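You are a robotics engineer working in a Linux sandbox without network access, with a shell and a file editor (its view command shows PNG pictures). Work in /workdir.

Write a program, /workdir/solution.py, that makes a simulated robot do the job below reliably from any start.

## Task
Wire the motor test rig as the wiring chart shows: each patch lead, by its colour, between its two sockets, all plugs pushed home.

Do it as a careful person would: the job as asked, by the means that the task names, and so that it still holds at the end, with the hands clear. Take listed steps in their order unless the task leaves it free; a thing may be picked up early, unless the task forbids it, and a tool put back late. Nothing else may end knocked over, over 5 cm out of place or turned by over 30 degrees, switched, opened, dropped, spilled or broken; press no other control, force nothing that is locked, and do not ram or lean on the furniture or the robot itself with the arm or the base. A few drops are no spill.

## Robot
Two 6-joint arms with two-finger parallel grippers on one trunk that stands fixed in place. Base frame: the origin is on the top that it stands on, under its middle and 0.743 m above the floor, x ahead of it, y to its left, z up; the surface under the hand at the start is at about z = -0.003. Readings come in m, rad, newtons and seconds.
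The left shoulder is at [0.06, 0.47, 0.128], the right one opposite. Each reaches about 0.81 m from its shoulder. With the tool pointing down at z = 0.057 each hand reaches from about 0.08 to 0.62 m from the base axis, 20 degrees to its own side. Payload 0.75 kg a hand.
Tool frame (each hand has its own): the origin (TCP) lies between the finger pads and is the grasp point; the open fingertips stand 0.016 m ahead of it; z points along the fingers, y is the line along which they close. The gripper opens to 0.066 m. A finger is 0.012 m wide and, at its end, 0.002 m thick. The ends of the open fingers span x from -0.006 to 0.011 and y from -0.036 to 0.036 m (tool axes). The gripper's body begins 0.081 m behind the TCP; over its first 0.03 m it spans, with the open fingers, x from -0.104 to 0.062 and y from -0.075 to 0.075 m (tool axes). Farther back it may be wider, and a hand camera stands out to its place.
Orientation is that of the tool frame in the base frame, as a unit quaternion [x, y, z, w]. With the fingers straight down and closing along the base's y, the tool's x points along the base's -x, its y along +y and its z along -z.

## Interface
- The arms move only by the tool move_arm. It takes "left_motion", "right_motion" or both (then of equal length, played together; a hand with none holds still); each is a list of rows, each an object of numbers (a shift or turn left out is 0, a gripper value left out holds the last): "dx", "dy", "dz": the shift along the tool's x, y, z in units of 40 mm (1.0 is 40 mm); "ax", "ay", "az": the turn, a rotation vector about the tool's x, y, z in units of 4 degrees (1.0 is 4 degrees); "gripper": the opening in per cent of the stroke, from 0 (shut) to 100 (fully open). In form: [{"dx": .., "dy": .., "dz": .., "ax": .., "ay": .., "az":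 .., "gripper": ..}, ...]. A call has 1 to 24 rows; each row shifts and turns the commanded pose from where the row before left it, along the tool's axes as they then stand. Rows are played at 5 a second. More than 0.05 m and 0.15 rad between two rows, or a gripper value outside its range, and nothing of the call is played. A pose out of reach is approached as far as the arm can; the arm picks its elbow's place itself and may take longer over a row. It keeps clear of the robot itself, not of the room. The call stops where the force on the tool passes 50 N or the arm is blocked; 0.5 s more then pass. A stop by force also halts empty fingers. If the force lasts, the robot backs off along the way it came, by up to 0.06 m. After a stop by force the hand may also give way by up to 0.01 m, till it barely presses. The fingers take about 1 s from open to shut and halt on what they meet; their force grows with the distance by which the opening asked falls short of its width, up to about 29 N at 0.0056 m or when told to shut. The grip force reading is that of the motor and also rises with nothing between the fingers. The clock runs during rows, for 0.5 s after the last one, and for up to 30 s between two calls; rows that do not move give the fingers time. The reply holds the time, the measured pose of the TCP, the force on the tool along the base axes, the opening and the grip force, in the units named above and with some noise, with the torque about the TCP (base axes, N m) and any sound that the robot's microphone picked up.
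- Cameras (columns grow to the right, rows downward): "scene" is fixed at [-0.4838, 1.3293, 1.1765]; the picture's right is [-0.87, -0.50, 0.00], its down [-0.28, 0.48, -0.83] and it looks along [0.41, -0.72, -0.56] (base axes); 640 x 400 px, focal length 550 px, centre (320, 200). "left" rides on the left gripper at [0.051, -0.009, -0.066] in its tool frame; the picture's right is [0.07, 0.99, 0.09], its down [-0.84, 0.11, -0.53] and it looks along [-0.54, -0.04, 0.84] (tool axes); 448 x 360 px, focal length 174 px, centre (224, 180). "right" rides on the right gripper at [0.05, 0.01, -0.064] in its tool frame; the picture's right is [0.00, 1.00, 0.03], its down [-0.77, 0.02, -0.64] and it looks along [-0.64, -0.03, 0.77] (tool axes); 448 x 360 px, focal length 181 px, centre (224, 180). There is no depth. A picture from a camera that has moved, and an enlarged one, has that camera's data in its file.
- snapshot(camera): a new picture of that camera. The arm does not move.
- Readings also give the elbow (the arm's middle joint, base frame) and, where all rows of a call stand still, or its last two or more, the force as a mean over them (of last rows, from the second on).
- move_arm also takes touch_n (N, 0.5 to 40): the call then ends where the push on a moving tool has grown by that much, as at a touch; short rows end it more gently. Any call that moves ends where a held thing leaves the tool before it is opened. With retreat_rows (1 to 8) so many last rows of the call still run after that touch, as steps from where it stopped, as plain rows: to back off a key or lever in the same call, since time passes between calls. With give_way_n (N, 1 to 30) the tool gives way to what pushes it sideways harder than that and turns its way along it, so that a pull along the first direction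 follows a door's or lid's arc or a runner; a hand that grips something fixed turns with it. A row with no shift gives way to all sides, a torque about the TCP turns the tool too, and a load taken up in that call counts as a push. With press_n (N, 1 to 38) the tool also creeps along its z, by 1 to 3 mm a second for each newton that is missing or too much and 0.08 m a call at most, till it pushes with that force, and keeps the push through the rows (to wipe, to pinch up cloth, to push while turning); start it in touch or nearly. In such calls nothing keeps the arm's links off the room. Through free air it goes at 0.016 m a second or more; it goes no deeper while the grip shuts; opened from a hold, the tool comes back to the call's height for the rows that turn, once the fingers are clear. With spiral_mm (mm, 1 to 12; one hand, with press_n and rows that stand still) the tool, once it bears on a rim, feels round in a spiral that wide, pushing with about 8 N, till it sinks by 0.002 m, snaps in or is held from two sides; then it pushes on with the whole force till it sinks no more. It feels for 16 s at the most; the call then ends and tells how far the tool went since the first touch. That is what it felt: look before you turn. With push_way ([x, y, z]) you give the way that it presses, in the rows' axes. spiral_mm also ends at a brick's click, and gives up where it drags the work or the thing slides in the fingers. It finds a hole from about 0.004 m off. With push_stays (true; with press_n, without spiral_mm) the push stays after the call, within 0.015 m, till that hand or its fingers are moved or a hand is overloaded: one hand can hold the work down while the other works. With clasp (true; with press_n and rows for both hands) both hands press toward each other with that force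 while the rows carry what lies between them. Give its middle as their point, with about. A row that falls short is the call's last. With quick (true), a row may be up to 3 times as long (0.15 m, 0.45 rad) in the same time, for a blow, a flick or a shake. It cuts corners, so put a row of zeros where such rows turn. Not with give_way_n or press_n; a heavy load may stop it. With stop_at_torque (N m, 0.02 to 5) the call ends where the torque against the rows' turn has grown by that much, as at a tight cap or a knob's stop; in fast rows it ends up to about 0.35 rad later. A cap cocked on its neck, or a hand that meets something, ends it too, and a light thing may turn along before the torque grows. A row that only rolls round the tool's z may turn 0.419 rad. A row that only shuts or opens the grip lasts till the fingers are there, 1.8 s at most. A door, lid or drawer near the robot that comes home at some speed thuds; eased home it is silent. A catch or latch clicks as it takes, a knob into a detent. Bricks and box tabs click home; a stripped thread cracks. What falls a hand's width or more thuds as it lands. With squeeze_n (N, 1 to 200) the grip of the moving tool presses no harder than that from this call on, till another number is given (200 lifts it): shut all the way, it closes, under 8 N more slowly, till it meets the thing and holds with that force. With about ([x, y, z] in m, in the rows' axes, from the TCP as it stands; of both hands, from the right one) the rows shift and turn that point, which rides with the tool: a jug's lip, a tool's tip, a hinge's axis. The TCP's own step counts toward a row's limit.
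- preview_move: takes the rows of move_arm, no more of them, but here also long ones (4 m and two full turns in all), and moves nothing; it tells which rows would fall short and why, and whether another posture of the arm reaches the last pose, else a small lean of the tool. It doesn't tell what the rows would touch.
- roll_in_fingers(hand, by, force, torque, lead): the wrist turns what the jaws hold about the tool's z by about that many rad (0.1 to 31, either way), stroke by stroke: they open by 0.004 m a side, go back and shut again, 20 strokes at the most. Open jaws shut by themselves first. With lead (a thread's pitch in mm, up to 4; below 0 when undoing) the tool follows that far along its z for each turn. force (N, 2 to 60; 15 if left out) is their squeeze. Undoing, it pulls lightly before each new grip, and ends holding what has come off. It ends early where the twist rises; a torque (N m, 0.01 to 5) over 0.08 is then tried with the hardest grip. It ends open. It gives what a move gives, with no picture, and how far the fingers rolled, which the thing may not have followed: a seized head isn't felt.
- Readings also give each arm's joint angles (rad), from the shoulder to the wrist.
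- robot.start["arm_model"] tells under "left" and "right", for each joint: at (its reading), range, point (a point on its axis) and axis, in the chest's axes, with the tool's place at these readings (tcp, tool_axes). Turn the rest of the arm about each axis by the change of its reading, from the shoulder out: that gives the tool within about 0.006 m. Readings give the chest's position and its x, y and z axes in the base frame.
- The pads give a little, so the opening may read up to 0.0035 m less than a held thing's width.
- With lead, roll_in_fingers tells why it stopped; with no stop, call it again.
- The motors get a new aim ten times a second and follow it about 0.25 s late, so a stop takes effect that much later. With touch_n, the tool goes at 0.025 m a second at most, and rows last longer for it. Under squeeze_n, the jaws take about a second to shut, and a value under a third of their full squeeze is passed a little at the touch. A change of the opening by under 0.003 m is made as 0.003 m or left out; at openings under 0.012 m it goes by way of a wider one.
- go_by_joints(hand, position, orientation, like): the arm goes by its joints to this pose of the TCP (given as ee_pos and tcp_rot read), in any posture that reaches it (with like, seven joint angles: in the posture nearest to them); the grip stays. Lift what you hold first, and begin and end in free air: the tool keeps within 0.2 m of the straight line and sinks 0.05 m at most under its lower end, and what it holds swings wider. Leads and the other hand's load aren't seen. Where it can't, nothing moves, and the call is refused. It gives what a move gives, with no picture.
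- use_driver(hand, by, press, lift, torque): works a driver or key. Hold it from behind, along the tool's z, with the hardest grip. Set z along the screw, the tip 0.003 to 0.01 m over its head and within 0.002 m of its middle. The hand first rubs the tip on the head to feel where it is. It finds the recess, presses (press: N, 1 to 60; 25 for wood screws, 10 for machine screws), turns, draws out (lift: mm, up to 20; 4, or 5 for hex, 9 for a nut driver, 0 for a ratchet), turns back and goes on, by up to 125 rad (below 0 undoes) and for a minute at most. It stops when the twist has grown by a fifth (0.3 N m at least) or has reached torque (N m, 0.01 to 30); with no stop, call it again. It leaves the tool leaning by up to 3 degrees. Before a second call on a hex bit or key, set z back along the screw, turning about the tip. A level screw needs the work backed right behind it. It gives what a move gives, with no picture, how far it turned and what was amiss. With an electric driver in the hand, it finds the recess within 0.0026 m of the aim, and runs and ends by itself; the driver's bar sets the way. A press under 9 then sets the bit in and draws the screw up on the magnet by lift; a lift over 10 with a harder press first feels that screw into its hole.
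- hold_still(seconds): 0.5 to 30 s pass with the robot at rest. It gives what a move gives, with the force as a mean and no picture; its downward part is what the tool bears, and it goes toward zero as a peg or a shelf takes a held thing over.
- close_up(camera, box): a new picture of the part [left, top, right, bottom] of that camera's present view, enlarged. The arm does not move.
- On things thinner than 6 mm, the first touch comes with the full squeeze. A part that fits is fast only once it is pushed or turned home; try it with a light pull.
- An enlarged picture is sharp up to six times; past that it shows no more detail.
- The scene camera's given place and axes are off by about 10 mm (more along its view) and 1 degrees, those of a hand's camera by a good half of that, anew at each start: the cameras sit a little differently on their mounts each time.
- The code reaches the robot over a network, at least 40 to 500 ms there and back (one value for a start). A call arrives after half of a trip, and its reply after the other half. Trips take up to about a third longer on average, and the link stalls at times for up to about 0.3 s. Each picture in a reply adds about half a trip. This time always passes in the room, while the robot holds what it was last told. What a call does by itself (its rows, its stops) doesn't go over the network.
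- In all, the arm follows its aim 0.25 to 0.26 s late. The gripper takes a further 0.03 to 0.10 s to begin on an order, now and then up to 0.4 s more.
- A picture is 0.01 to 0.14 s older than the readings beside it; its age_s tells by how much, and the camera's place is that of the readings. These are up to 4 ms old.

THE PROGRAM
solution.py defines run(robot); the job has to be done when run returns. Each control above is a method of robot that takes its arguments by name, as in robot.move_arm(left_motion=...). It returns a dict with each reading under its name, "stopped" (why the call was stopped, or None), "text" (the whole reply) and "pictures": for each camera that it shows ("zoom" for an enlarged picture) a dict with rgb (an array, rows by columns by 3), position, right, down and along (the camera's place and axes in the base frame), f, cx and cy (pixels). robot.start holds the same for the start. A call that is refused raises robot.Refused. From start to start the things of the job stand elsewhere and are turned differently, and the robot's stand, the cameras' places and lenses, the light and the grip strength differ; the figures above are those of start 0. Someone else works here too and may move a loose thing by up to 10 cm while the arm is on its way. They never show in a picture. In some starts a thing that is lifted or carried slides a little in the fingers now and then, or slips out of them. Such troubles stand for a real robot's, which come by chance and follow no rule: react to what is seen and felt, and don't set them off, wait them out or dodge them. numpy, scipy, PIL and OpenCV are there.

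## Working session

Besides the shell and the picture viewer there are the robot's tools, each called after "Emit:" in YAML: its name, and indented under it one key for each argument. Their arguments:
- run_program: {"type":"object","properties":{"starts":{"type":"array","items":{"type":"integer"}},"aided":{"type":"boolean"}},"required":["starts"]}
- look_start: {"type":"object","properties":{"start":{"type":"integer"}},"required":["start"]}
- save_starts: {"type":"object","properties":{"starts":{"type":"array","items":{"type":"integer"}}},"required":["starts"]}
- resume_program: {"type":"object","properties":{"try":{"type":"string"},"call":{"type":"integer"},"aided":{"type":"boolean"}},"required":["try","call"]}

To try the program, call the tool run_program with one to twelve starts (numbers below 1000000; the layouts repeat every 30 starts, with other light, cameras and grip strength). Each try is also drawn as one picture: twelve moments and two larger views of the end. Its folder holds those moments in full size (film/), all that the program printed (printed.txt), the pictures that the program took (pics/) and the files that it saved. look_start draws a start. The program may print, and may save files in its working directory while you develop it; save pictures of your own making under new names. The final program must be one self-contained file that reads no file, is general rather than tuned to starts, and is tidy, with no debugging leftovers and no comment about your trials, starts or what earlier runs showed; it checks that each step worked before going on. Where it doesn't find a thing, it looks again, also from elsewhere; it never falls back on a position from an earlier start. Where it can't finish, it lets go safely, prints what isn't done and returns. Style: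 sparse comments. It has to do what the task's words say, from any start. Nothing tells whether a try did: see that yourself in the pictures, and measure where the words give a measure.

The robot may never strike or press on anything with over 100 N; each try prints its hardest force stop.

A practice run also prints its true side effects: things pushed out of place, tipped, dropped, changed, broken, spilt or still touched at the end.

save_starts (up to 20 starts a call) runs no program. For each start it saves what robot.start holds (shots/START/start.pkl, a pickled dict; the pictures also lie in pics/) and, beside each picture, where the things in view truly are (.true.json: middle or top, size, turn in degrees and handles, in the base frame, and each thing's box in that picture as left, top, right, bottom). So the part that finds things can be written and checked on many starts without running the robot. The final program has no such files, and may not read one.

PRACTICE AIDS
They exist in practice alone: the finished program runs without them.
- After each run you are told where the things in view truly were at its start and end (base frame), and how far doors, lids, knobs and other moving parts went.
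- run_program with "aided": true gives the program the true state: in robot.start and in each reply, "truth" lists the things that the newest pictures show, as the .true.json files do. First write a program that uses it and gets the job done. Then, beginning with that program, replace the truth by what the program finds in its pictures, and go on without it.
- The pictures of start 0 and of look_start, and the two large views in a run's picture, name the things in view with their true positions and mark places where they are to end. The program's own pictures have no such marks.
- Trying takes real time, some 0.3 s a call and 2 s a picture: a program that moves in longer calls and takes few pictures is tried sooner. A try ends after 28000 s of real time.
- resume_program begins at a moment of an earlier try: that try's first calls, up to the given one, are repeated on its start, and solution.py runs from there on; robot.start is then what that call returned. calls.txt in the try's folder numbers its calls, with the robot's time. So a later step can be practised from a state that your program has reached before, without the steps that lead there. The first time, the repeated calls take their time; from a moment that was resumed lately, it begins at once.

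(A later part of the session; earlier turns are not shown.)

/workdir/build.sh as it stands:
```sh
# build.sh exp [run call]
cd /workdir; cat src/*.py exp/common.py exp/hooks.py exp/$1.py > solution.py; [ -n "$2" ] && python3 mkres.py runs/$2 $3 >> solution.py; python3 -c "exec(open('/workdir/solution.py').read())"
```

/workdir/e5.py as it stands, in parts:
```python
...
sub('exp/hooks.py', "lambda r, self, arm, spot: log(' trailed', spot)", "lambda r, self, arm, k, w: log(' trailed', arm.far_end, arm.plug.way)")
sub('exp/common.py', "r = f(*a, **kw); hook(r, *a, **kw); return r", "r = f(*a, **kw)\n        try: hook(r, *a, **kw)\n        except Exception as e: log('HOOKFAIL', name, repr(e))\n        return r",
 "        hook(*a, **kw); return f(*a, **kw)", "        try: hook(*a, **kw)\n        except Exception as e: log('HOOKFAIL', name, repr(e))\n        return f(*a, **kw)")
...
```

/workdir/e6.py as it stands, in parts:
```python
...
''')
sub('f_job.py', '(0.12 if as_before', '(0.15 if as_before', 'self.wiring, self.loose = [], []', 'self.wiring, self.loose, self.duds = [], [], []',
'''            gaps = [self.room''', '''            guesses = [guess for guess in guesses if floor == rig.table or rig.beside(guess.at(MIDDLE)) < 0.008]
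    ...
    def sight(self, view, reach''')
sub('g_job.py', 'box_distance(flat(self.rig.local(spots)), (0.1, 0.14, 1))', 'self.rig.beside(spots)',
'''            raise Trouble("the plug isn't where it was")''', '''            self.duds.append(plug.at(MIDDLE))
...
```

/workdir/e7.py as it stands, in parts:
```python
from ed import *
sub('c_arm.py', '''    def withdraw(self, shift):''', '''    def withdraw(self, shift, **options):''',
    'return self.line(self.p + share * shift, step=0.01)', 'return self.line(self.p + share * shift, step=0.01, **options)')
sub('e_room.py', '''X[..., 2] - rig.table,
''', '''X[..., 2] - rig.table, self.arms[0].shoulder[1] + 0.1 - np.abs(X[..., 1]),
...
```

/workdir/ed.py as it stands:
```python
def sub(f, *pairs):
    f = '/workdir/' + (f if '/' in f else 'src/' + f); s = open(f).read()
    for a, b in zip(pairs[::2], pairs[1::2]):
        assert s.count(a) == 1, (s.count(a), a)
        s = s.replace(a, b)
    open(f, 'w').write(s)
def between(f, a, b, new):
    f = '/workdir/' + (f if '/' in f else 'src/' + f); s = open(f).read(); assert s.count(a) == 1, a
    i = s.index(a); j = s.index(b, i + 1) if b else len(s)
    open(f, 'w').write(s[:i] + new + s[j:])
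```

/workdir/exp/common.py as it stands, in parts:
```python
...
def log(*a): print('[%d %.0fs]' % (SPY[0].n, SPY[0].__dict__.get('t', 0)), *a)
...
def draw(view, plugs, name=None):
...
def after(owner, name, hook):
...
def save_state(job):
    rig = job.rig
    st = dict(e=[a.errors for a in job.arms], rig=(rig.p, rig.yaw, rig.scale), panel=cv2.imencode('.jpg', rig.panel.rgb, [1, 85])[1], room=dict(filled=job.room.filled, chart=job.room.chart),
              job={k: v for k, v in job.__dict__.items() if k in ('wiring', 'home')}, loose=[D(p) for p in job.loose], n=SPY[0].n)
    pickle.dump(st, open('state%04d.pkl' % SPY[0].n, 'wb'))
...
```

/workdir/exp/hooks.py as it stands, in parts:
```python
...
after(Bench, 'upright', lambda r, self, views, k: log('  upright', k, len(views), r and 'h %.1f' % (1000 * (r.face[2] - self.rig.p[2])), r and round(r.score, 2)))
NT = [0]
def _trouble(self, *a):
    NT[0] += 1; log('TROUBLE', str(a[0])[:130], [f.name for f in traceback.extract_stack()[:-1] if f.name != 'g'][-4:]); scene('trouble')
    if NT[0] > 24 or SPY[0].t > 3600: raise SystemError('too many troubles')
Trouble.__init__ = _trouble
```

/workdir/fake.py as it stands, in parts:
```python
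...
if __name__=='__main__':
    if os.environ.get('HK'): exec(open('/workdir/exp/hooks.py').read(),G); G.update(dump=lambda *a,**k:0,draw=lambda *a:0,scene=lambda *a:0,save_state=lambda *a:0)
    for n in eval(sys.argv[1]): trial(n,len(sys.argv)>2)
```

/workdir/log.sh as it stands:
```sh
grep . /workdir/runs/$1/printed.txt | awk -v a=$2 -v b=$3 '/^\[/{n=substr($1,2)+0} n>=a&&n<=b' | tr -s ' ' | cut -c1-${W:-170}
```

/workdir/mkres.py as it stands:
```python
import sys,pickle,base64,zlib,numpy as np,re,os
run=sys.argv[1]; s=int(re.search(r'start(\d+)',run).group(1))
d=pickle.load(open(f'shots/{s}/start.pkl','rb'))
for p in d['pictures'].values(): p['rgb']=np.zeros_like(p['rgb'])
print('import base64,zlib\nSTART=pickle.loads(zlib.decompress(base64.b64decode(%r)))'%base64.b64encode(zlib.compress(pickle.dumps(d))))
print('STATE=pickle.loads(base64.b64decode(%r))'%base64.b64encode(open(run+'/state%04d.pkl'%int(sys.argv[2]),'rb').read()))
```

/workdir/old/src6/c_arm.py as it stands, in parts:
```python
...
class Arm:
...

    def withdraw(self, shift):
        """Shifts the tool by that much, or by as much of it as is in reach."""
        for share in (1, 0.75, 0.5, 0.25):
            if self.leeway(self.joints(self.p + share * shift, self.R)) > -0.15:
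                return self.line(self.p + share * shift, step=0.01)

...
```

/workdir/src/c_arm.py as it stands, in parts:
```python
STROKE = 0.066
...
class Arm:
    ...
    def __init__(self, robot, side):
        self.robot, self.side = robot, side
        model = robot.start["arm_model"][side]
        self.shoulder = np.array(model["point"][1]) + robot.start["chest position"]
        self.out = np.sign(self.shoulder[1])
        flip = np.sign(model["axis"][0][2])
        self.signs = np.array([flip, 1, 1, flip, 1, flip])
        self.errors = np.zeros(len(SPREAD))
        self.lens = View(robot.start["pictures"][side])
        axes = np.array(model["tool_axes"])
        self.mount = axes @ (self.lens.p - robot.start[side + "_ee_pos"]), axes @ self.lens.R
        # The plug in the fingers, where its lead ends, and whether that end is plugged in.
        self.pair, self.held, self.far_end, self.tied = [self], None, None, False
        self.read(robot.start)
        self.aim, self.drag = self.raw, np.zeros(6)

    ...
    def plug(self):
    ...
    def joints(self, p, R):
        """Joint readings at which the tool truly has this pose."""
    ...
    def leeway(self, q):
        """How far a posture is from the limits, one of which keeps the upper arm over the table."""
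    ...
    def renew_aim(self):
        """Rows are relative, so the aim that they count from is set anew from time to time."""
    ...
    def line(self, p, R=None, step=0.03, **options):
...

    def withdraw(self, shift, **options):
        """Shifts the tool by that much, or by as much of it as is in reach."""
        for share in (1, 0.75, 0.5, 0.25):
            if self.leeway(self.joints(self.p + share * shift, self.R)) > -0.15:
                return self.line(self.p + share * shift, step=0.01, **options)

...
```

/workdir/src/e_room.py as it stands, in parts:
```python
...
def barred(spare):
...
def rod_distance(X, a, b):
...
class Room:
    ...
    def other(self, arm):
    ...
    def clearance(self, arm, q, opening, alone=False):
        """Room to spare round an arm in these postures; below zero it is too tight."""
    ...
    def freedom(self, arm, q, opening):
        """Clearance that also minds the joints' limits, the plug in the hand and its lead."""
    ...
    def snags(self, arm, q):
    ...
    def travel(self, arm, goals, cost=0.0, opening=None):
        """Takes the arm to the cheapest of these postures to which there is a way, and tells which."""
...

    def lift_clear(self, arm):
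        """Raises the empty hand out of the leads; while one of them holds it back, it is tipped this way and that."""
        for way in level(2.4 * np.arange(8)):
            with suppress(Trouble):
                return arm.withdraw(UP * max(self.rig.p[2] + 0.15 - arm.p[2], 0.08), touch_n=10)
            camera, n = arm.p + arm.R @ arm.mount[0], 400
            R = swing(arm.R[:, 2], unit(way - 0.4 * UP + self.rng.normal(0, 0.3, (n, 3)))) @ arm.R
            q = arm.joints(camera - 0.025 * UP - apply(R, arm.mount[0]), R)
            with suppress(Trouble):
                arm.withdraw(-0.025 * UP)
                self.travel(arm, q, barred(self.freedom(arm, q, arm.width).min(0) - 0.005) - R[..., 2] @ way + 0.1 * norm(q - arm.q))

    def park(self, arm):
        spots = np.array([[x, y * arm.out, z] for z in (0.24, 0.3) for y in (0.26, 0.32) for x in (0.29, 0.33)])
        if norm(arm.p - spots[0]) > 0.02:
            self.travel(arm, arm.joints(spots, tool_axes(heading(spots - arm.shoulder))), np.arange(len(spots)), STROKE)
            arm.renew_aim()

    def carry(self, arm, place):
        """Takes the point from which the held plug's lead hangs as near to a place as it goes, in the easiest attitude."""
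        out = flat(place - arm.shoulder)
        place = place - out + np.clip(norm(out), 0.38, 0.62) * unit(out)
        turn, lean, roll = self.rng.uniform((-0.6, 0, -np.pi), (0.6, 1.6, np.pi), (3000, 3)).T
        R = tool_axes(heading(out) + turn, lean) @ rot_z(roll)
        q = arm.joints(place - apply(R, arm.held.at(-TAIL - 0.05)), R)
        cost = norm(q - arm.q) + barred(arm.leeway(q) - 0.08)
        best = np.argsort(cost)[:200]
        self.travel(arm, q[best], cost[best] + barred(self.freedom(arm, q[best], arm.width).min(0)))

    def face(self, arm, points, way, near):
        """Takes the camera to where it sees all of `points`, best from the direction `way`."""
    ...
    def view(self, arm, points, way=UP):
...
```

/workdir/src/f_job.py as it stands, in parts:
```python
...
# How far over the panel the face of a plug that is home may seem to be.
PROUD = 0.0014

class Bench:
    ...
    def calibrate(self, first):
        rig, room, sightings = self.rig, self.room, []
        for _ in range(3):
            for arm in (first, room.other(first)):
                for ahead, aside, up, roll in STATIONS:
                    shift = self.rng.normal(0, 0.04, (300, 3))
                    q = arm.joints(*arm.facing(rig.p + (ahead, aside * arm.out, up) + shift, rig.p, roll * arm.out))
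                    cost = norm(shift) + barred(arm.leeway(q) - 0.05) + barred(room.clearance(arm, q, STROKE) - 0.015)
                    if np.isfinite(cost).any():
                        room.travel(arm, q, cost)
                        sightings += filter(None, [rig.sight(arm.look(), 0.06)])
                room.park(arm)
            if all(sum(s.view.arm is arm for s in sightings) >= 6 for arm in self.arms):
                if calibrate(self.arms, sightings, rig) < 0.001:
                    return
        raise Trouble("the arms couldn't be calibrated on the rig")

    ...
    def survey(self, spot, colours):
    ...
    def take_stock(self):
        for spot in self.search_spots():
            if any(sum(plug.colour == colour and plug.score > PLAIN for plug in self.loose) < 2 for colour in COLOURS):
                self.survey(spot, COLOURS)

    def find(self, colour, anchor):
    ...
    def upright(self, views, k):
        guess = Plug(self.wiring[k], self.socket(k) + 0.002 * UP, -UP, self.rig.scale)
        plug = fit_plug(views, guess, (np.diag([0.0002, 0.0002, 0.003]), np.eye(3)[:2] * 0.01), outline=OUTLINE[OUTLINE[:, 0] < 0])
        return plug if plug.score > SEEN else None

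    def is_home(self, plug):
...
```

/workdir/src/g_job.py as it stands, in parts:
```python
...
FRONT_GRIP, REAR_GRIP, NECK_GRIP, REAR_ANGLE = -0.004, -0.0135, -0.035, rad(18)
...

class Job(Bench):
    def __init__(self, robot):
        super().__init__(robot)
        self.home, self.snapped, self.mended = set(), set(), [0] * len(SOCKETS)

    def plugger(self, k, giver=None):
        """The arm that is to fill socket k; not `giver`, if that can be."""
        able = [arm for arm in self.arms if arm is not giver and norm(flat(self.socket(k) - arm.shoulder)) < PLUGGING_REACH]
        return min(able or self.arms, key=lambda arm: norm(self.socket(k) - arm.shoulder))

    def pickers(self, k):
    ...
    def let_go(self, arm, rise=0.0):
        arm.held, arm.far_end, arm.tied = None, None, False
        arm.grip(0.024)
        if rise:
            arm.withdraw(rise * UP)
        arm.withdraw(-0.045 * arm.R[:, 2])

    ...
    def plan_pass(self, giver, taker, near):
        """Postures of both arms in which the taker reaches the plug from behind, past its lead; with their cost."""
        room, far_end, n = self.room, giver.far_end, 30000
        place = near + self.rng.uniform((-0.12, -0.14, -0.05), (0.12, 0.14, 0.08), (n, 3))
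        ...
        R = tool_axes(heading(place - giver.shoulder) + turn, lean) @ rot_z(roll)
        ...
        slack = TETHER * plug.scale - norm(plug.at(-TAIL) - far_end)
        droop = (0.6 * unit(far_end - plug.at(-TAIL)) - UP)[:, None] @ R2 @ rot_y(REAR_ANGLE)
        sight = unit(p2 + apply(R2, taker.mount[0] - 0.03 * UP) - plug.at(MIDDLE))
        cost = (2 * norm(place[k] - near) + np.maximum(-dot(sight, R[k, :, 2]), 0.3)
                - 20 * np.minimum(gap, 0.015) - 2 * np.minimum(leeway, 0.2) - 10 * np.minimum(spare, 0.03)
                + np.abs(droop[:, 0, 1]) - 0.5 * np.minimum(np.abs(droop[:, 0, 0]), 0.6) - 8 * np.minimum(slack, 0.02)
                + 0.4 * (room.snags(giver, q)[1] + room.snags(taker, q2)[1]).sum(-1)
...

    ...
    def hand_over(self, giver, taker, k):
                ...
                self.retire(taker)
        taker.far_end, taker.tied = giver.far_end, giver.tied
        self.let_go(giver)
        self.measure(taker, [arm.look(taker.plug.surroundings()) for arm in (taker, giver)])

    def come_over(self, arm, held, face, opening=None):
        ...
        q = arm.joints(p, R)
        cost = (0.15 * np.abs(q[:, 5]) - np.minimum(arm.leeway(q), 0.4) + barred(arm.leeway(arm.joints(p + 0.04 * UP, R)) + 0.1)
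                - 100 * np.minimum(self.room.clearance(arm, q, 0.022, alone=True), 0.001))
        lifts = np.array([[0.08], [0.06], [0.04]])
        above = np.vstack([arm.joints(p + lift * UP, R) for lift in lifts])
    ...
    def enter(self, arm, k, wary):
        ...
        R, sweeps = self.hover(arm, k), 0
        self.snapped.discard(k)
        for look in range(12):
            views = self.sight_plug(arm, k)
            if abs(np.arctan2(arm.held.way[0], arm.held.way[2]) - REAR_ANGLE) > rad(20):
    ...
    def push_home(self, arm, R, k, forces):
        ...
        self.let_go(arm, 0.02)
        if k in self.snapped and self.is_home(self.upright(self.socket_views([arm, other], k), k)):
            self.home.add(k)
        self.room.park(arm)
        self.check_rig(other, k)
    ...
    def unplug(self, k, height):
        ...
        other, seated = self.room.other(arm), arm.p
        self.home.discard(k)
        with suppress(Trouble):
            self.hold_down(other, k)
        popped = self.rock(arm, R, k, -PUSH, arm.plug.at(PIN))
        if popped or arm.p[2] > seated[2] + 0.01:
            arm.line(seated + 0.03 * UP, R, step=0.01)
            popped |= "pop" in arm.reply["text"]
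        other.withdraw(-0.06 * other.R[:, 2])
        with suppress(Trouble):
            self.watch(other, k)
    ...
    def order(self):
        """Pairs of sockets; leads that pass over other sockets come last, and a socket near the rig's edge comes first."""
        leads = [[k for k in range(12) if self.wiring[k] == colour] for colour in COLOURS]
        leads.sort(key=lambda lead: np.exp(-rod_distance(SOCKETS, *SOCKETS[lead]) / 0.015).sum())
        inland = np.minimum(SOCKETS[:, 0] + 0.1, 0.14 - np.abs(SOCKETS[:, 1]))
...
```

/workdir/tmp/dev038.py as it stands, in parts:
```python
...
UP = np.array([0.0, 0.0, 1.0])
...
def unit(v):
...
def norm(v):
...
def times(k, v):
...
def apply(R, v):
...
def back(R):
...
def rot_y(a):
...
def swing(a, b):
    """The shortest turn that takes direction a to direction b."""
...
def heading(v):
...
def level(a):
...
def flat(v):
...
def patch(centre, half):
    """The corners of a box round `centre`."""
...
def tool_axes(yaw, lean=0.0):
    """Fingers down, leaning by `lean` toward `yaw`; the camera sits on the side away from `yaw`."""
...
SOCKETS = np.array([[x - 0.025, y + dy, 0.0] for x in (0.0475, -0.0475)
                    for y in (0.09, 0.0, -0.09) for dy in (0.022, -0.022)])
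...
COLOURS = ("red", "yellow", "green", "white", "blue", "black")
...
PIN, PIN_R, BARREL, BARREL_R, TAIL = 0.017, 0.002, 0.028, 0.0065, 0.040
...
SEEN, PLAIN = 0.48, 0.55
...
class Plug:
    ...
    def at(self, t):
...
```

```bash
cd /workdir && cat > t15.py <<'E'
import glob,re,sys,numpy as np
H={}
for run in sys.argv[1:]:
  for d in sorted(glob.glob(f'runs/{run}_*')):
    for l in open(d+'/printed.txt'):
        m=re.search(r'upright (\d+) (\d) (h (\S+) (\S+)|None)',l)
        if m and not (m.group(1)=='7' and d[-2:] in('33','46') and run=='038'): H.setdefault((m.group(1) in('7','10'),m.group(2)),[]).append((float(m.group(4) or 'nan'),float(m.group(5) or 0),d[5:].replace('_start','/'),l.split()[0][1:]))
for k,v in sorted(H.items()):
    h=np.array([a[0] for a in v]); print(k,len(h),'none',np.isnan(h).sum(),np.nanpercentile(h,[2,16,50,84,98]).round(1),[a for a in v if a[0]>=1.0])
E
python3 t15.py 037 038
cat > e8.py <<'E'
from ed import *
sub('c_arm.py', '''    def withdraw(self, shift, **options):''', '''    def withdraw(self, shift):''',
    'return self.line(self.p + share * shift, step=0.01, **options)', 'return self.line(self.p + share * shift, step=0.01)',
    '''        # The plug in the fingers, where its lead ends, and whether that end is plugged in.
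        self.pair, self.held, self.far_end, self.tied = [self], None, None, False
''', '''        # The plug in the fingers, the side (in x) on which its lead leaves them, where that ends, and whether it is plugged in there.
        self.pair, self.held, self.outlet, self.far_end, self.tied = [self], None, 0, None, False
''')
between('e_room.py', '    def lift_clear(', '    def carry(', '''    def lift_clear(self, arm):
        """Raises the empty hand gently out of the leads; while one of them holds it back, it is tipped this way and that."""
        for side in level(heading(arm.R[:, 0]) + np.array([0.8, -0.8, 0, 1.9, -1.9, np.pi])):
            lifts = times(np.linspace(0, 0.08, 9), UP)
            spare = self.freedom(arm, arm.joints(arm.p + lifts, arm.R), arm.width).min(0)
            top = arm.p + lifts[np.minimum.accumulate(spare) > min(spare[0], 0.004) - 0.002][-1]
            with suppress(Trouble):
                if arm.force[2] > 0:
                    arm.withdraw(0.004 * UP)
                return arm.line(top, step=0.01, touch_n=10)
            with suppress(Trouble):
                arm.withdraw(-0.025 * UP * (arm.p[2] > self.rig.p[2] + 0.07))
                R = swing(arm.R[:, 2], unit(self.rng.normal(0, 0.3, (400, 3)) - side - 0.4 * UP)) @ arm.R
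                q = arm.joints(arm.p + apply(arm.R - R, arm.mount[0]), R)
                self.travel(arm, q, R[..., 2] @ side + 0.1 * norm(q - arm.q) + barred(self.freedom(arm, q, arm.width).min(0) - 0.005))

    def park(self, arm):
        spots = np.array([[x, y * arm.out, z] for z in (0.24, 0.3) for y in (0.26, 0.32) for x in (0.29, 0.33)])
        if norm(arm.p - spots[0]) > 0.02:
            if self.snags(arm, arm.q)[1].any():
                self.lift_clear(arm)
            self.travel(arm, arm.joints(spots, tool_axes(heading(spots - arm.shoulder))), np.arange(len(spots)), STROKE)
            arm.renew_aim()

''')
sub('f_job.py', '''for colour in COLOURS):
                self.survey(spot, COLOURS)''', '''for colour in COLOURS):
                with suppress(Trouble):
                    self.survey(spot, COLOURS)''',
    '''                    if np.isfinite(cost).any():
                        room.travel''', '''                    with suppress(Trouble):
                        room.travel''')
sub('g_job.py', '''self.home, self.snapped, self.mended = set(), set(), [0] * len(SOCKETS)''',
    '''# Sockets whose plug was heard to snap in, was seen flush with the panel, and counts as home.
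        self.snapped, self.flush, self.home, self.mended = set(), set(), set(), [0] * len(SOCKETS)''',
    'arm.held, arm.far_end, arm.tied = None, None, False', 'arm.held, arm.outlet, arm.far_end, arm.tied = None, 0, None, False',
    '''        droop = (0.6 * unit(far_end - plug.at(-TAIL)) - UP)[:, None] @ R2 @ rot_y(REAR_ANGLE)
''', '''        hang = np.abs(droop(plug, far_end, R2))
''', 'np.abs(droop[:, 0, 1]) - 0.5 * np.minimum(np.abs(droop[:, 0, 0]), 0.6)', 'hang[:, 1] - 0.5 * np.minimum(hang[:, 0], 0.6)',
    '''

class Job(Bench):''', '''

def droop(plug, far_end, R):
    """The way that a lead hangs from its plug, in the axes of a hand that holds the plug from behind."""
    return apply(back(R @ rot_y(REAR_ANGLE)), 0.6 * unit(far_end - plug.at(-TAIL)) - UP)


class Job(Bench):''',
    '''        taker.far_end, taker.tied = giver.far_end, giver.tied
''', '''        taker.far_end, taker.tied = giver.far_end, giver.tied
        taker.outlet = np.sign(droop(taker.plug, taker.far_end, taker.R)[0])
''',
    '''        cost = (0.15 * np.abs(q[:, 5]) - np.minimum(arm.leeway(q), 0.4) + barred(arm.leeway(arm.joints(p + 0.04 * UP, R)) + 0.1)
                - 100 * np.minimum(self.room.clearance(arm, q, 0.022, alone=True), 0.001))
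''', '''        # The lead is to leave the fingers on the side where it lies, or it would pass under the plug.
        lead = -self.rig.R[:, 0] if arm.tied or arm.far_end is None else unit(flat(arm.far_end - face))
        cost = (0.15 * np.abs(q[:, 5]) - np.minimum(arm.leeway(q), 0.4) + barred(arm.leeway(arm.joints(p + 0.04 * UP, R)) + 0.1)
                - 100 * np.minimum(self.room.clearance(arm, q, 0.022, alone=True), 0.001) - 0.7 * np.minimum(arm.outlet * R[..., 0] @ lead, 0.5))
''',
    '''        self.snapped.discard(k)
''', '''        self.snapped.discard(k)
        self.flush.discard(k)
''',
    '''[arm, other], k), k)):
            self.home.add(k)''', '''[arm, other], k), k)):
            self.flush.add(k)
            self.home.add(k)''')
between('g_job.py', '        self.home.discard(k)\n        # Only a plain', '        return plug', '''        self.home.discard(k)
        if self.is_home(plug):
            self.flush.add(k)
        # Only a plain gap counts against a plug that was seen flush, or has snapped in anew and has been pushed again.
        proven = k in self.flush or (k in self.snapped and self.mended[k] >= 3)
        gap = plug is not None and plug.score > PLAIN and plug.face[2] > self.rig.p[2] + PROUD + 0.0004
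        if proven and not gap and (plug is not None or self.mended[k] % 2):
            self.home.add(k)
''')
sub('g_job.py', 'leads that pass over other sockets come last, and a socket near', 'leads along a row come first, then the others from the outside in; a socket near',
    'leads.sort(key=lambda lead: np.exp(-rod_distance(SOCKETS, *SOCKETS[lead]) / 0.015).sum())', 'leads.sort(key=lambda lead: (np.ptp(SOCKETS[lead, 0]) > 0, -abs(SOCKETS[lead, 1].sum())))')
sub('exp/hooks.py', 'NT = [0]', '''after(Job, 'come_over', lambda r, self, arm, held, face, *a: arm.outlet and log('  over', arm.side, 'outlet %d' % arm.outlet, 'exit %.0f' % np.degrees(heading(arm.outlet * r[1][:, 0])), 'far %.0f' % np.degrees(heading(arm.far_end - face)), 'q5 %.1f' % arm.q[5]))
def _top(r, self, arm, R, k, f):
    if len(self.room.filled) in (4, 8): draw(self.room.view(self.room.other(arm), patch(self.rig.p, (0.12, 0.17, 0))), [], 'top%d' % len(self.room.filled))
after(Job, 'push_home', _top)
NT = [0]''', 'NT[0] > 24', 'NT[0] > 34')
sub('exp/common.py', "('wiring', 'home')", "('wiring', 'home', 'snapped', 'flush', 'mended')")
E
./py e8.py && (HK=1 timeout 500 ./py fake.py "range(4,7)" > tmp/f1.txt 2>&1 & HK=1 timeout 500 ./py fake.py "range(7,10)" > tmp/f2.txt 2>&1; wait); cat tmp/f1.txt tmp/f2.txt | grep -E 'trial|HOOK|TROUB|Error' | cut -c1-160 | head -20; grep -E 'PLUG_IN| over' tmp/f1.txt | head -50 | cut -d' ' -f3- | tr '\n' ' ' | sed 's/PLUG_IN/\n/g'
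```

```text
(False, '1') 299 none 4 [-1.5 -1.  -0.6  0.2  2.4] [(1.4, 0.63, '037/12', '1044'), (1.6, 0.77, '037/14', '1072'), (3.0, 0.5, '037/14', '1074'), (1.4, 0.8, '037/14', '1076'), (1.5, 0.63, '037/14', '1097'), (1.0, 0.66, '037/15', '897'), (1.2, 0.62, '037/3', '960'), (2.4, 0.65, '038/39', '1042'), (2.2, 0.66, '038/39', '1044'), (1.2, 0.78, '038/42', '805'), (1.5, 0.62, '038/42', '807'), (1.2, 0.6, '038/42', '1146'), (2.6, 0.69, '038/42', '1154'), (2.5, 0.6, '038/42', '1156'), (2.6, 0.77, '038/42', '1158'), (2.3, 0.75, '038/42', '1180'), (2.7, 0.58, '038/42', '1182'), (2.4, 0.77, '038/42', '1184')]
(False, '2') 223 none 0 [-1.3 -1.  -0.3  0.2  0.7] [(1.4, 0.58, '037/18', '642'), (1.5, 0.63, '038/42', '666'), (1.5, 0.58, '038/42', '796')]
(True, '1') 103 none 27 [-0.2  0.1  0.4  2.7  3.4] [(3.1, 0.68, '037/0', '861'), (3.1, 0.55, '037/0', '865'), (3.2, 0.69, '037/0', '890'), (3.2, 0.56, '037/0', '892'), (3.2, 0.69, '037/0', '895'), (3.2, 0.49, '037/13', '921'), (1.9, 0.62, '037/13', '924'), (2.2, 0.52, '037/13', '928'), (1.8, 0.51, '037/13', '973'), (2.2, 0.48, '037/13', '979'), (1.5, 0.51, '037/13', '1018'), (1.6, 0.48, '037/13', '1064'), (1.1, 0.54, '038/39', '841'), (1.3, 0.55, '038/39', '843'), (2.7, 0.76, '038/42', '914'), (3.0, 0.82, '038/42', '916'), (2.9, 0.69, '038/42', '918'), (3.3, 0.79, '038/42', '950'), (3.8, 0.79, '038/42', '952'), (3.4, 0.72, '038/42', '954'), (2.1, 0.71, '038/42', '1032'), (2.2, 0.85, '038/42', '1034'), (2.9, 0.62, '038/42', '1036')]
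(True, '2') 47 none 2 [-0.2 -0.1  0.3  1.1  3.1] [(3.1, 0.59, '037/0', '853'), (1.8, 0.59, '037/13', '911'), (2.0, 0.56, '037/15', '853'), (1.1, 0.52, '037/16', '803'), (2.5, 0.58, '038/39', '830'), (3.3, 0.65, '038/42', '905'), (2.5, 0.67, '038/42', '943'), (2.6, 0.69, '038/42', '1025')]
trial 4 rig [ 0.324 -0.003  0.04 ] home 12 {'pick': 14} sim 1098 calls 510 cpu 19
trial 5 rig [ 0.364 -0.068  0.042] home 12 {'pick': 13} sim 1100 calls 513 cpu 16
trial 6 rig [ 0.301 -0.088  0.041] home 12 {'pick': 14} sim 1104 calls 508 cpu 21
trial 7 rig [ 0.376 -0.031  0.04 ] home 12 {'pick': 13} sim 1125 calls 526 cpu 18
trial 8 rig [ 0.388 -0.095  0.046] home 12 {'pick': 14} sim 1081 calls 506 cpu 19
trial 9 rig [ 0.294 -0.056  0.05 ] home 12 {'pick': 15} sim 1059 calls 494 cpu 18

 0 yellow   over left outlet -1 exit -119 far -174 q5 1.4 
 3 yellow   over right outlet 1 exit -122 far 93 q5 -0.0 
 7 white   over right outlet 1 exit -106 far -127 q5 -0.0 
 10 white   over right outlet 1 exit -122 far 93 q5 0.1 
 6 green   over left outlet 1 exit -172 far -126 q5 -1.5 
 1 green   over left outlet 1 exit 127 far 158 q5 -0.0 
 11 blue   over right outlet 1 exit 167 far 134 q5 1.5 
 4 blue   over right outlet -1 exit 124 far -153 q5 -1.4 
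 9 black   over left outlet -1 exit -165 far 138 q5 1.7 
 5 black   over right outlet 1 exit -132 far 139 q5 0.0 
 8 red   over left outlet 1 exit 162 far -141 q5 -1.1 
 2 red   over right outlet 1 exit -122 far -177 q5 0.0 
 0 yellow   over left outlet -1 exit 33 far 115 q5 -1.5 
 3 yellow   over right outlet 1 exit -132 far 79 q5 0.0 
 10 white   over right outlet 1 exit 172 far 131 q5 1.4 
 7 white   over right outlet 1 exit -132 far -101 q5 0.3 
 6 green   over left outlet -1 exit -94 far -149 q5 0.8 
 1 green   over left outlet 1 exit 127 far 144 q5 -0.0 
 11 blue   over right outlet 1 exit 132 far 124 q5 2.0 
 4 blue   over right outlet 1 exit -137 far -166 q5 0.1 
 9 black   over left outlet 1 exit 112 far 137 q5 0.0 
 5 black   over right outlet 1 exit -137 far 126 q5 -0.0 
 8 red   over left outlet 1 exit 117 far 148 q5 -0.0 
 2 red   over right outlet 1 exit -132 far 169 q5 0.1 
 0 yellow   over right outlet 1 exit -30 far 38 q5 -1.6 
```

```bash
cd /workdir && ./py t4.py 038 upright 210 6 42:796 42:1154-1158 42:1195-1215 39:1042-1046; W=100 sh log.sh 038_start42 1140 1215 | grep -E 'upright|reg|pushed|rig' | cut -d' ' -f1,3- | tr '\n' ';'; mkdir -p old/src7 && cp src/*.py old/src7/ && sh build.sh f2 && echo built
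```

```text
[1144 rig [ 0.372 -0.12 0.045] 0.021;[1146 upright 5 1 h 1.2 0.6;[1148 upright 11 1 h -0.9 0.8;[1150 upright 4 1 h 0.1 0.83;[1152 upright 10 1 h 0.0 0.7;[1154 upright 3 1 h 2.6 0.69;[1156 upright 3 1 h 2.5 0.6;[1158 upright 3 1 h 2.6 0.77;[1160 upright 9 1 h -1.0 0.78;[1162 upright 2 1 h -0.3 0.63;[1164 upright 8 1 h 0.0 0.78;[1166 upright 1 1 h -0.3 0.76;[1168 upright 7 1 None None;[1170 upright 7 1 h 0.8 0.78;[1172 upright 7 1 None None;[1174 upright 0 1 h -0.5 0.78;[1176 upright 6 1 h -0.1 0.83;[1178 rig [ 0.372 -0.12 0.045] 0.021;[1180 upright 3 1 h 2.3 0.75;[1182 upright 3 1 h 2.7 0.58;[1184 upright 3 1 h 2.4 0.77;[1188 shut right 0.0073 33.1;[1196 pushed False [-0.7 0.2 -3.6];[1201 upright 3 2 h -0.0 0.52;[1208 rig [ 0.372 -0.12 0.045] 0.021;[1210 upright 5 1 h 0.8 0.59;[1214 upright 11 1 h -0.3 0.85;built
```

View /workdir/tmp/a.png

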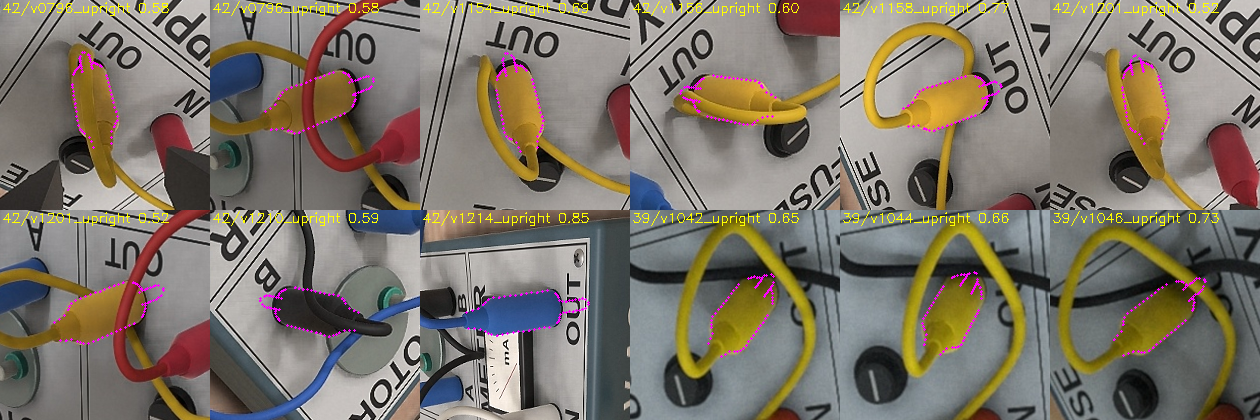

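```bash
cd /workdir && cat > e9.py <<'E'
from ed import *
sub('g_job.py', '''        lead = -self.rig.R[:, 0] if arm.tied or arm.far_end is None else unit(flat(arm.far_end - face))
''', '''        lead = unit(unit(flat(arm.far_end - face)) - 0.9 * arm.tied * self.rig.R[:, 0]) if arm.outlet else UP
''')
sub('f_job.py', 'PROUD = 0.0014', 'PROUD = 0.0013')
E
./py e9.py && HK=1 timeout 500 ./py fake.py "range(4,5)" | grep -E 'trial|HOOK|TROUB|Error'; cp src/*.py old/src7/ && sh build.sh f2 && echo built
```

```text
trial 4 rig [ 0.324 -0.003  0.04 ] home 12 {'pick': 14} sim 1101 calls 512 cpu 17
built
```

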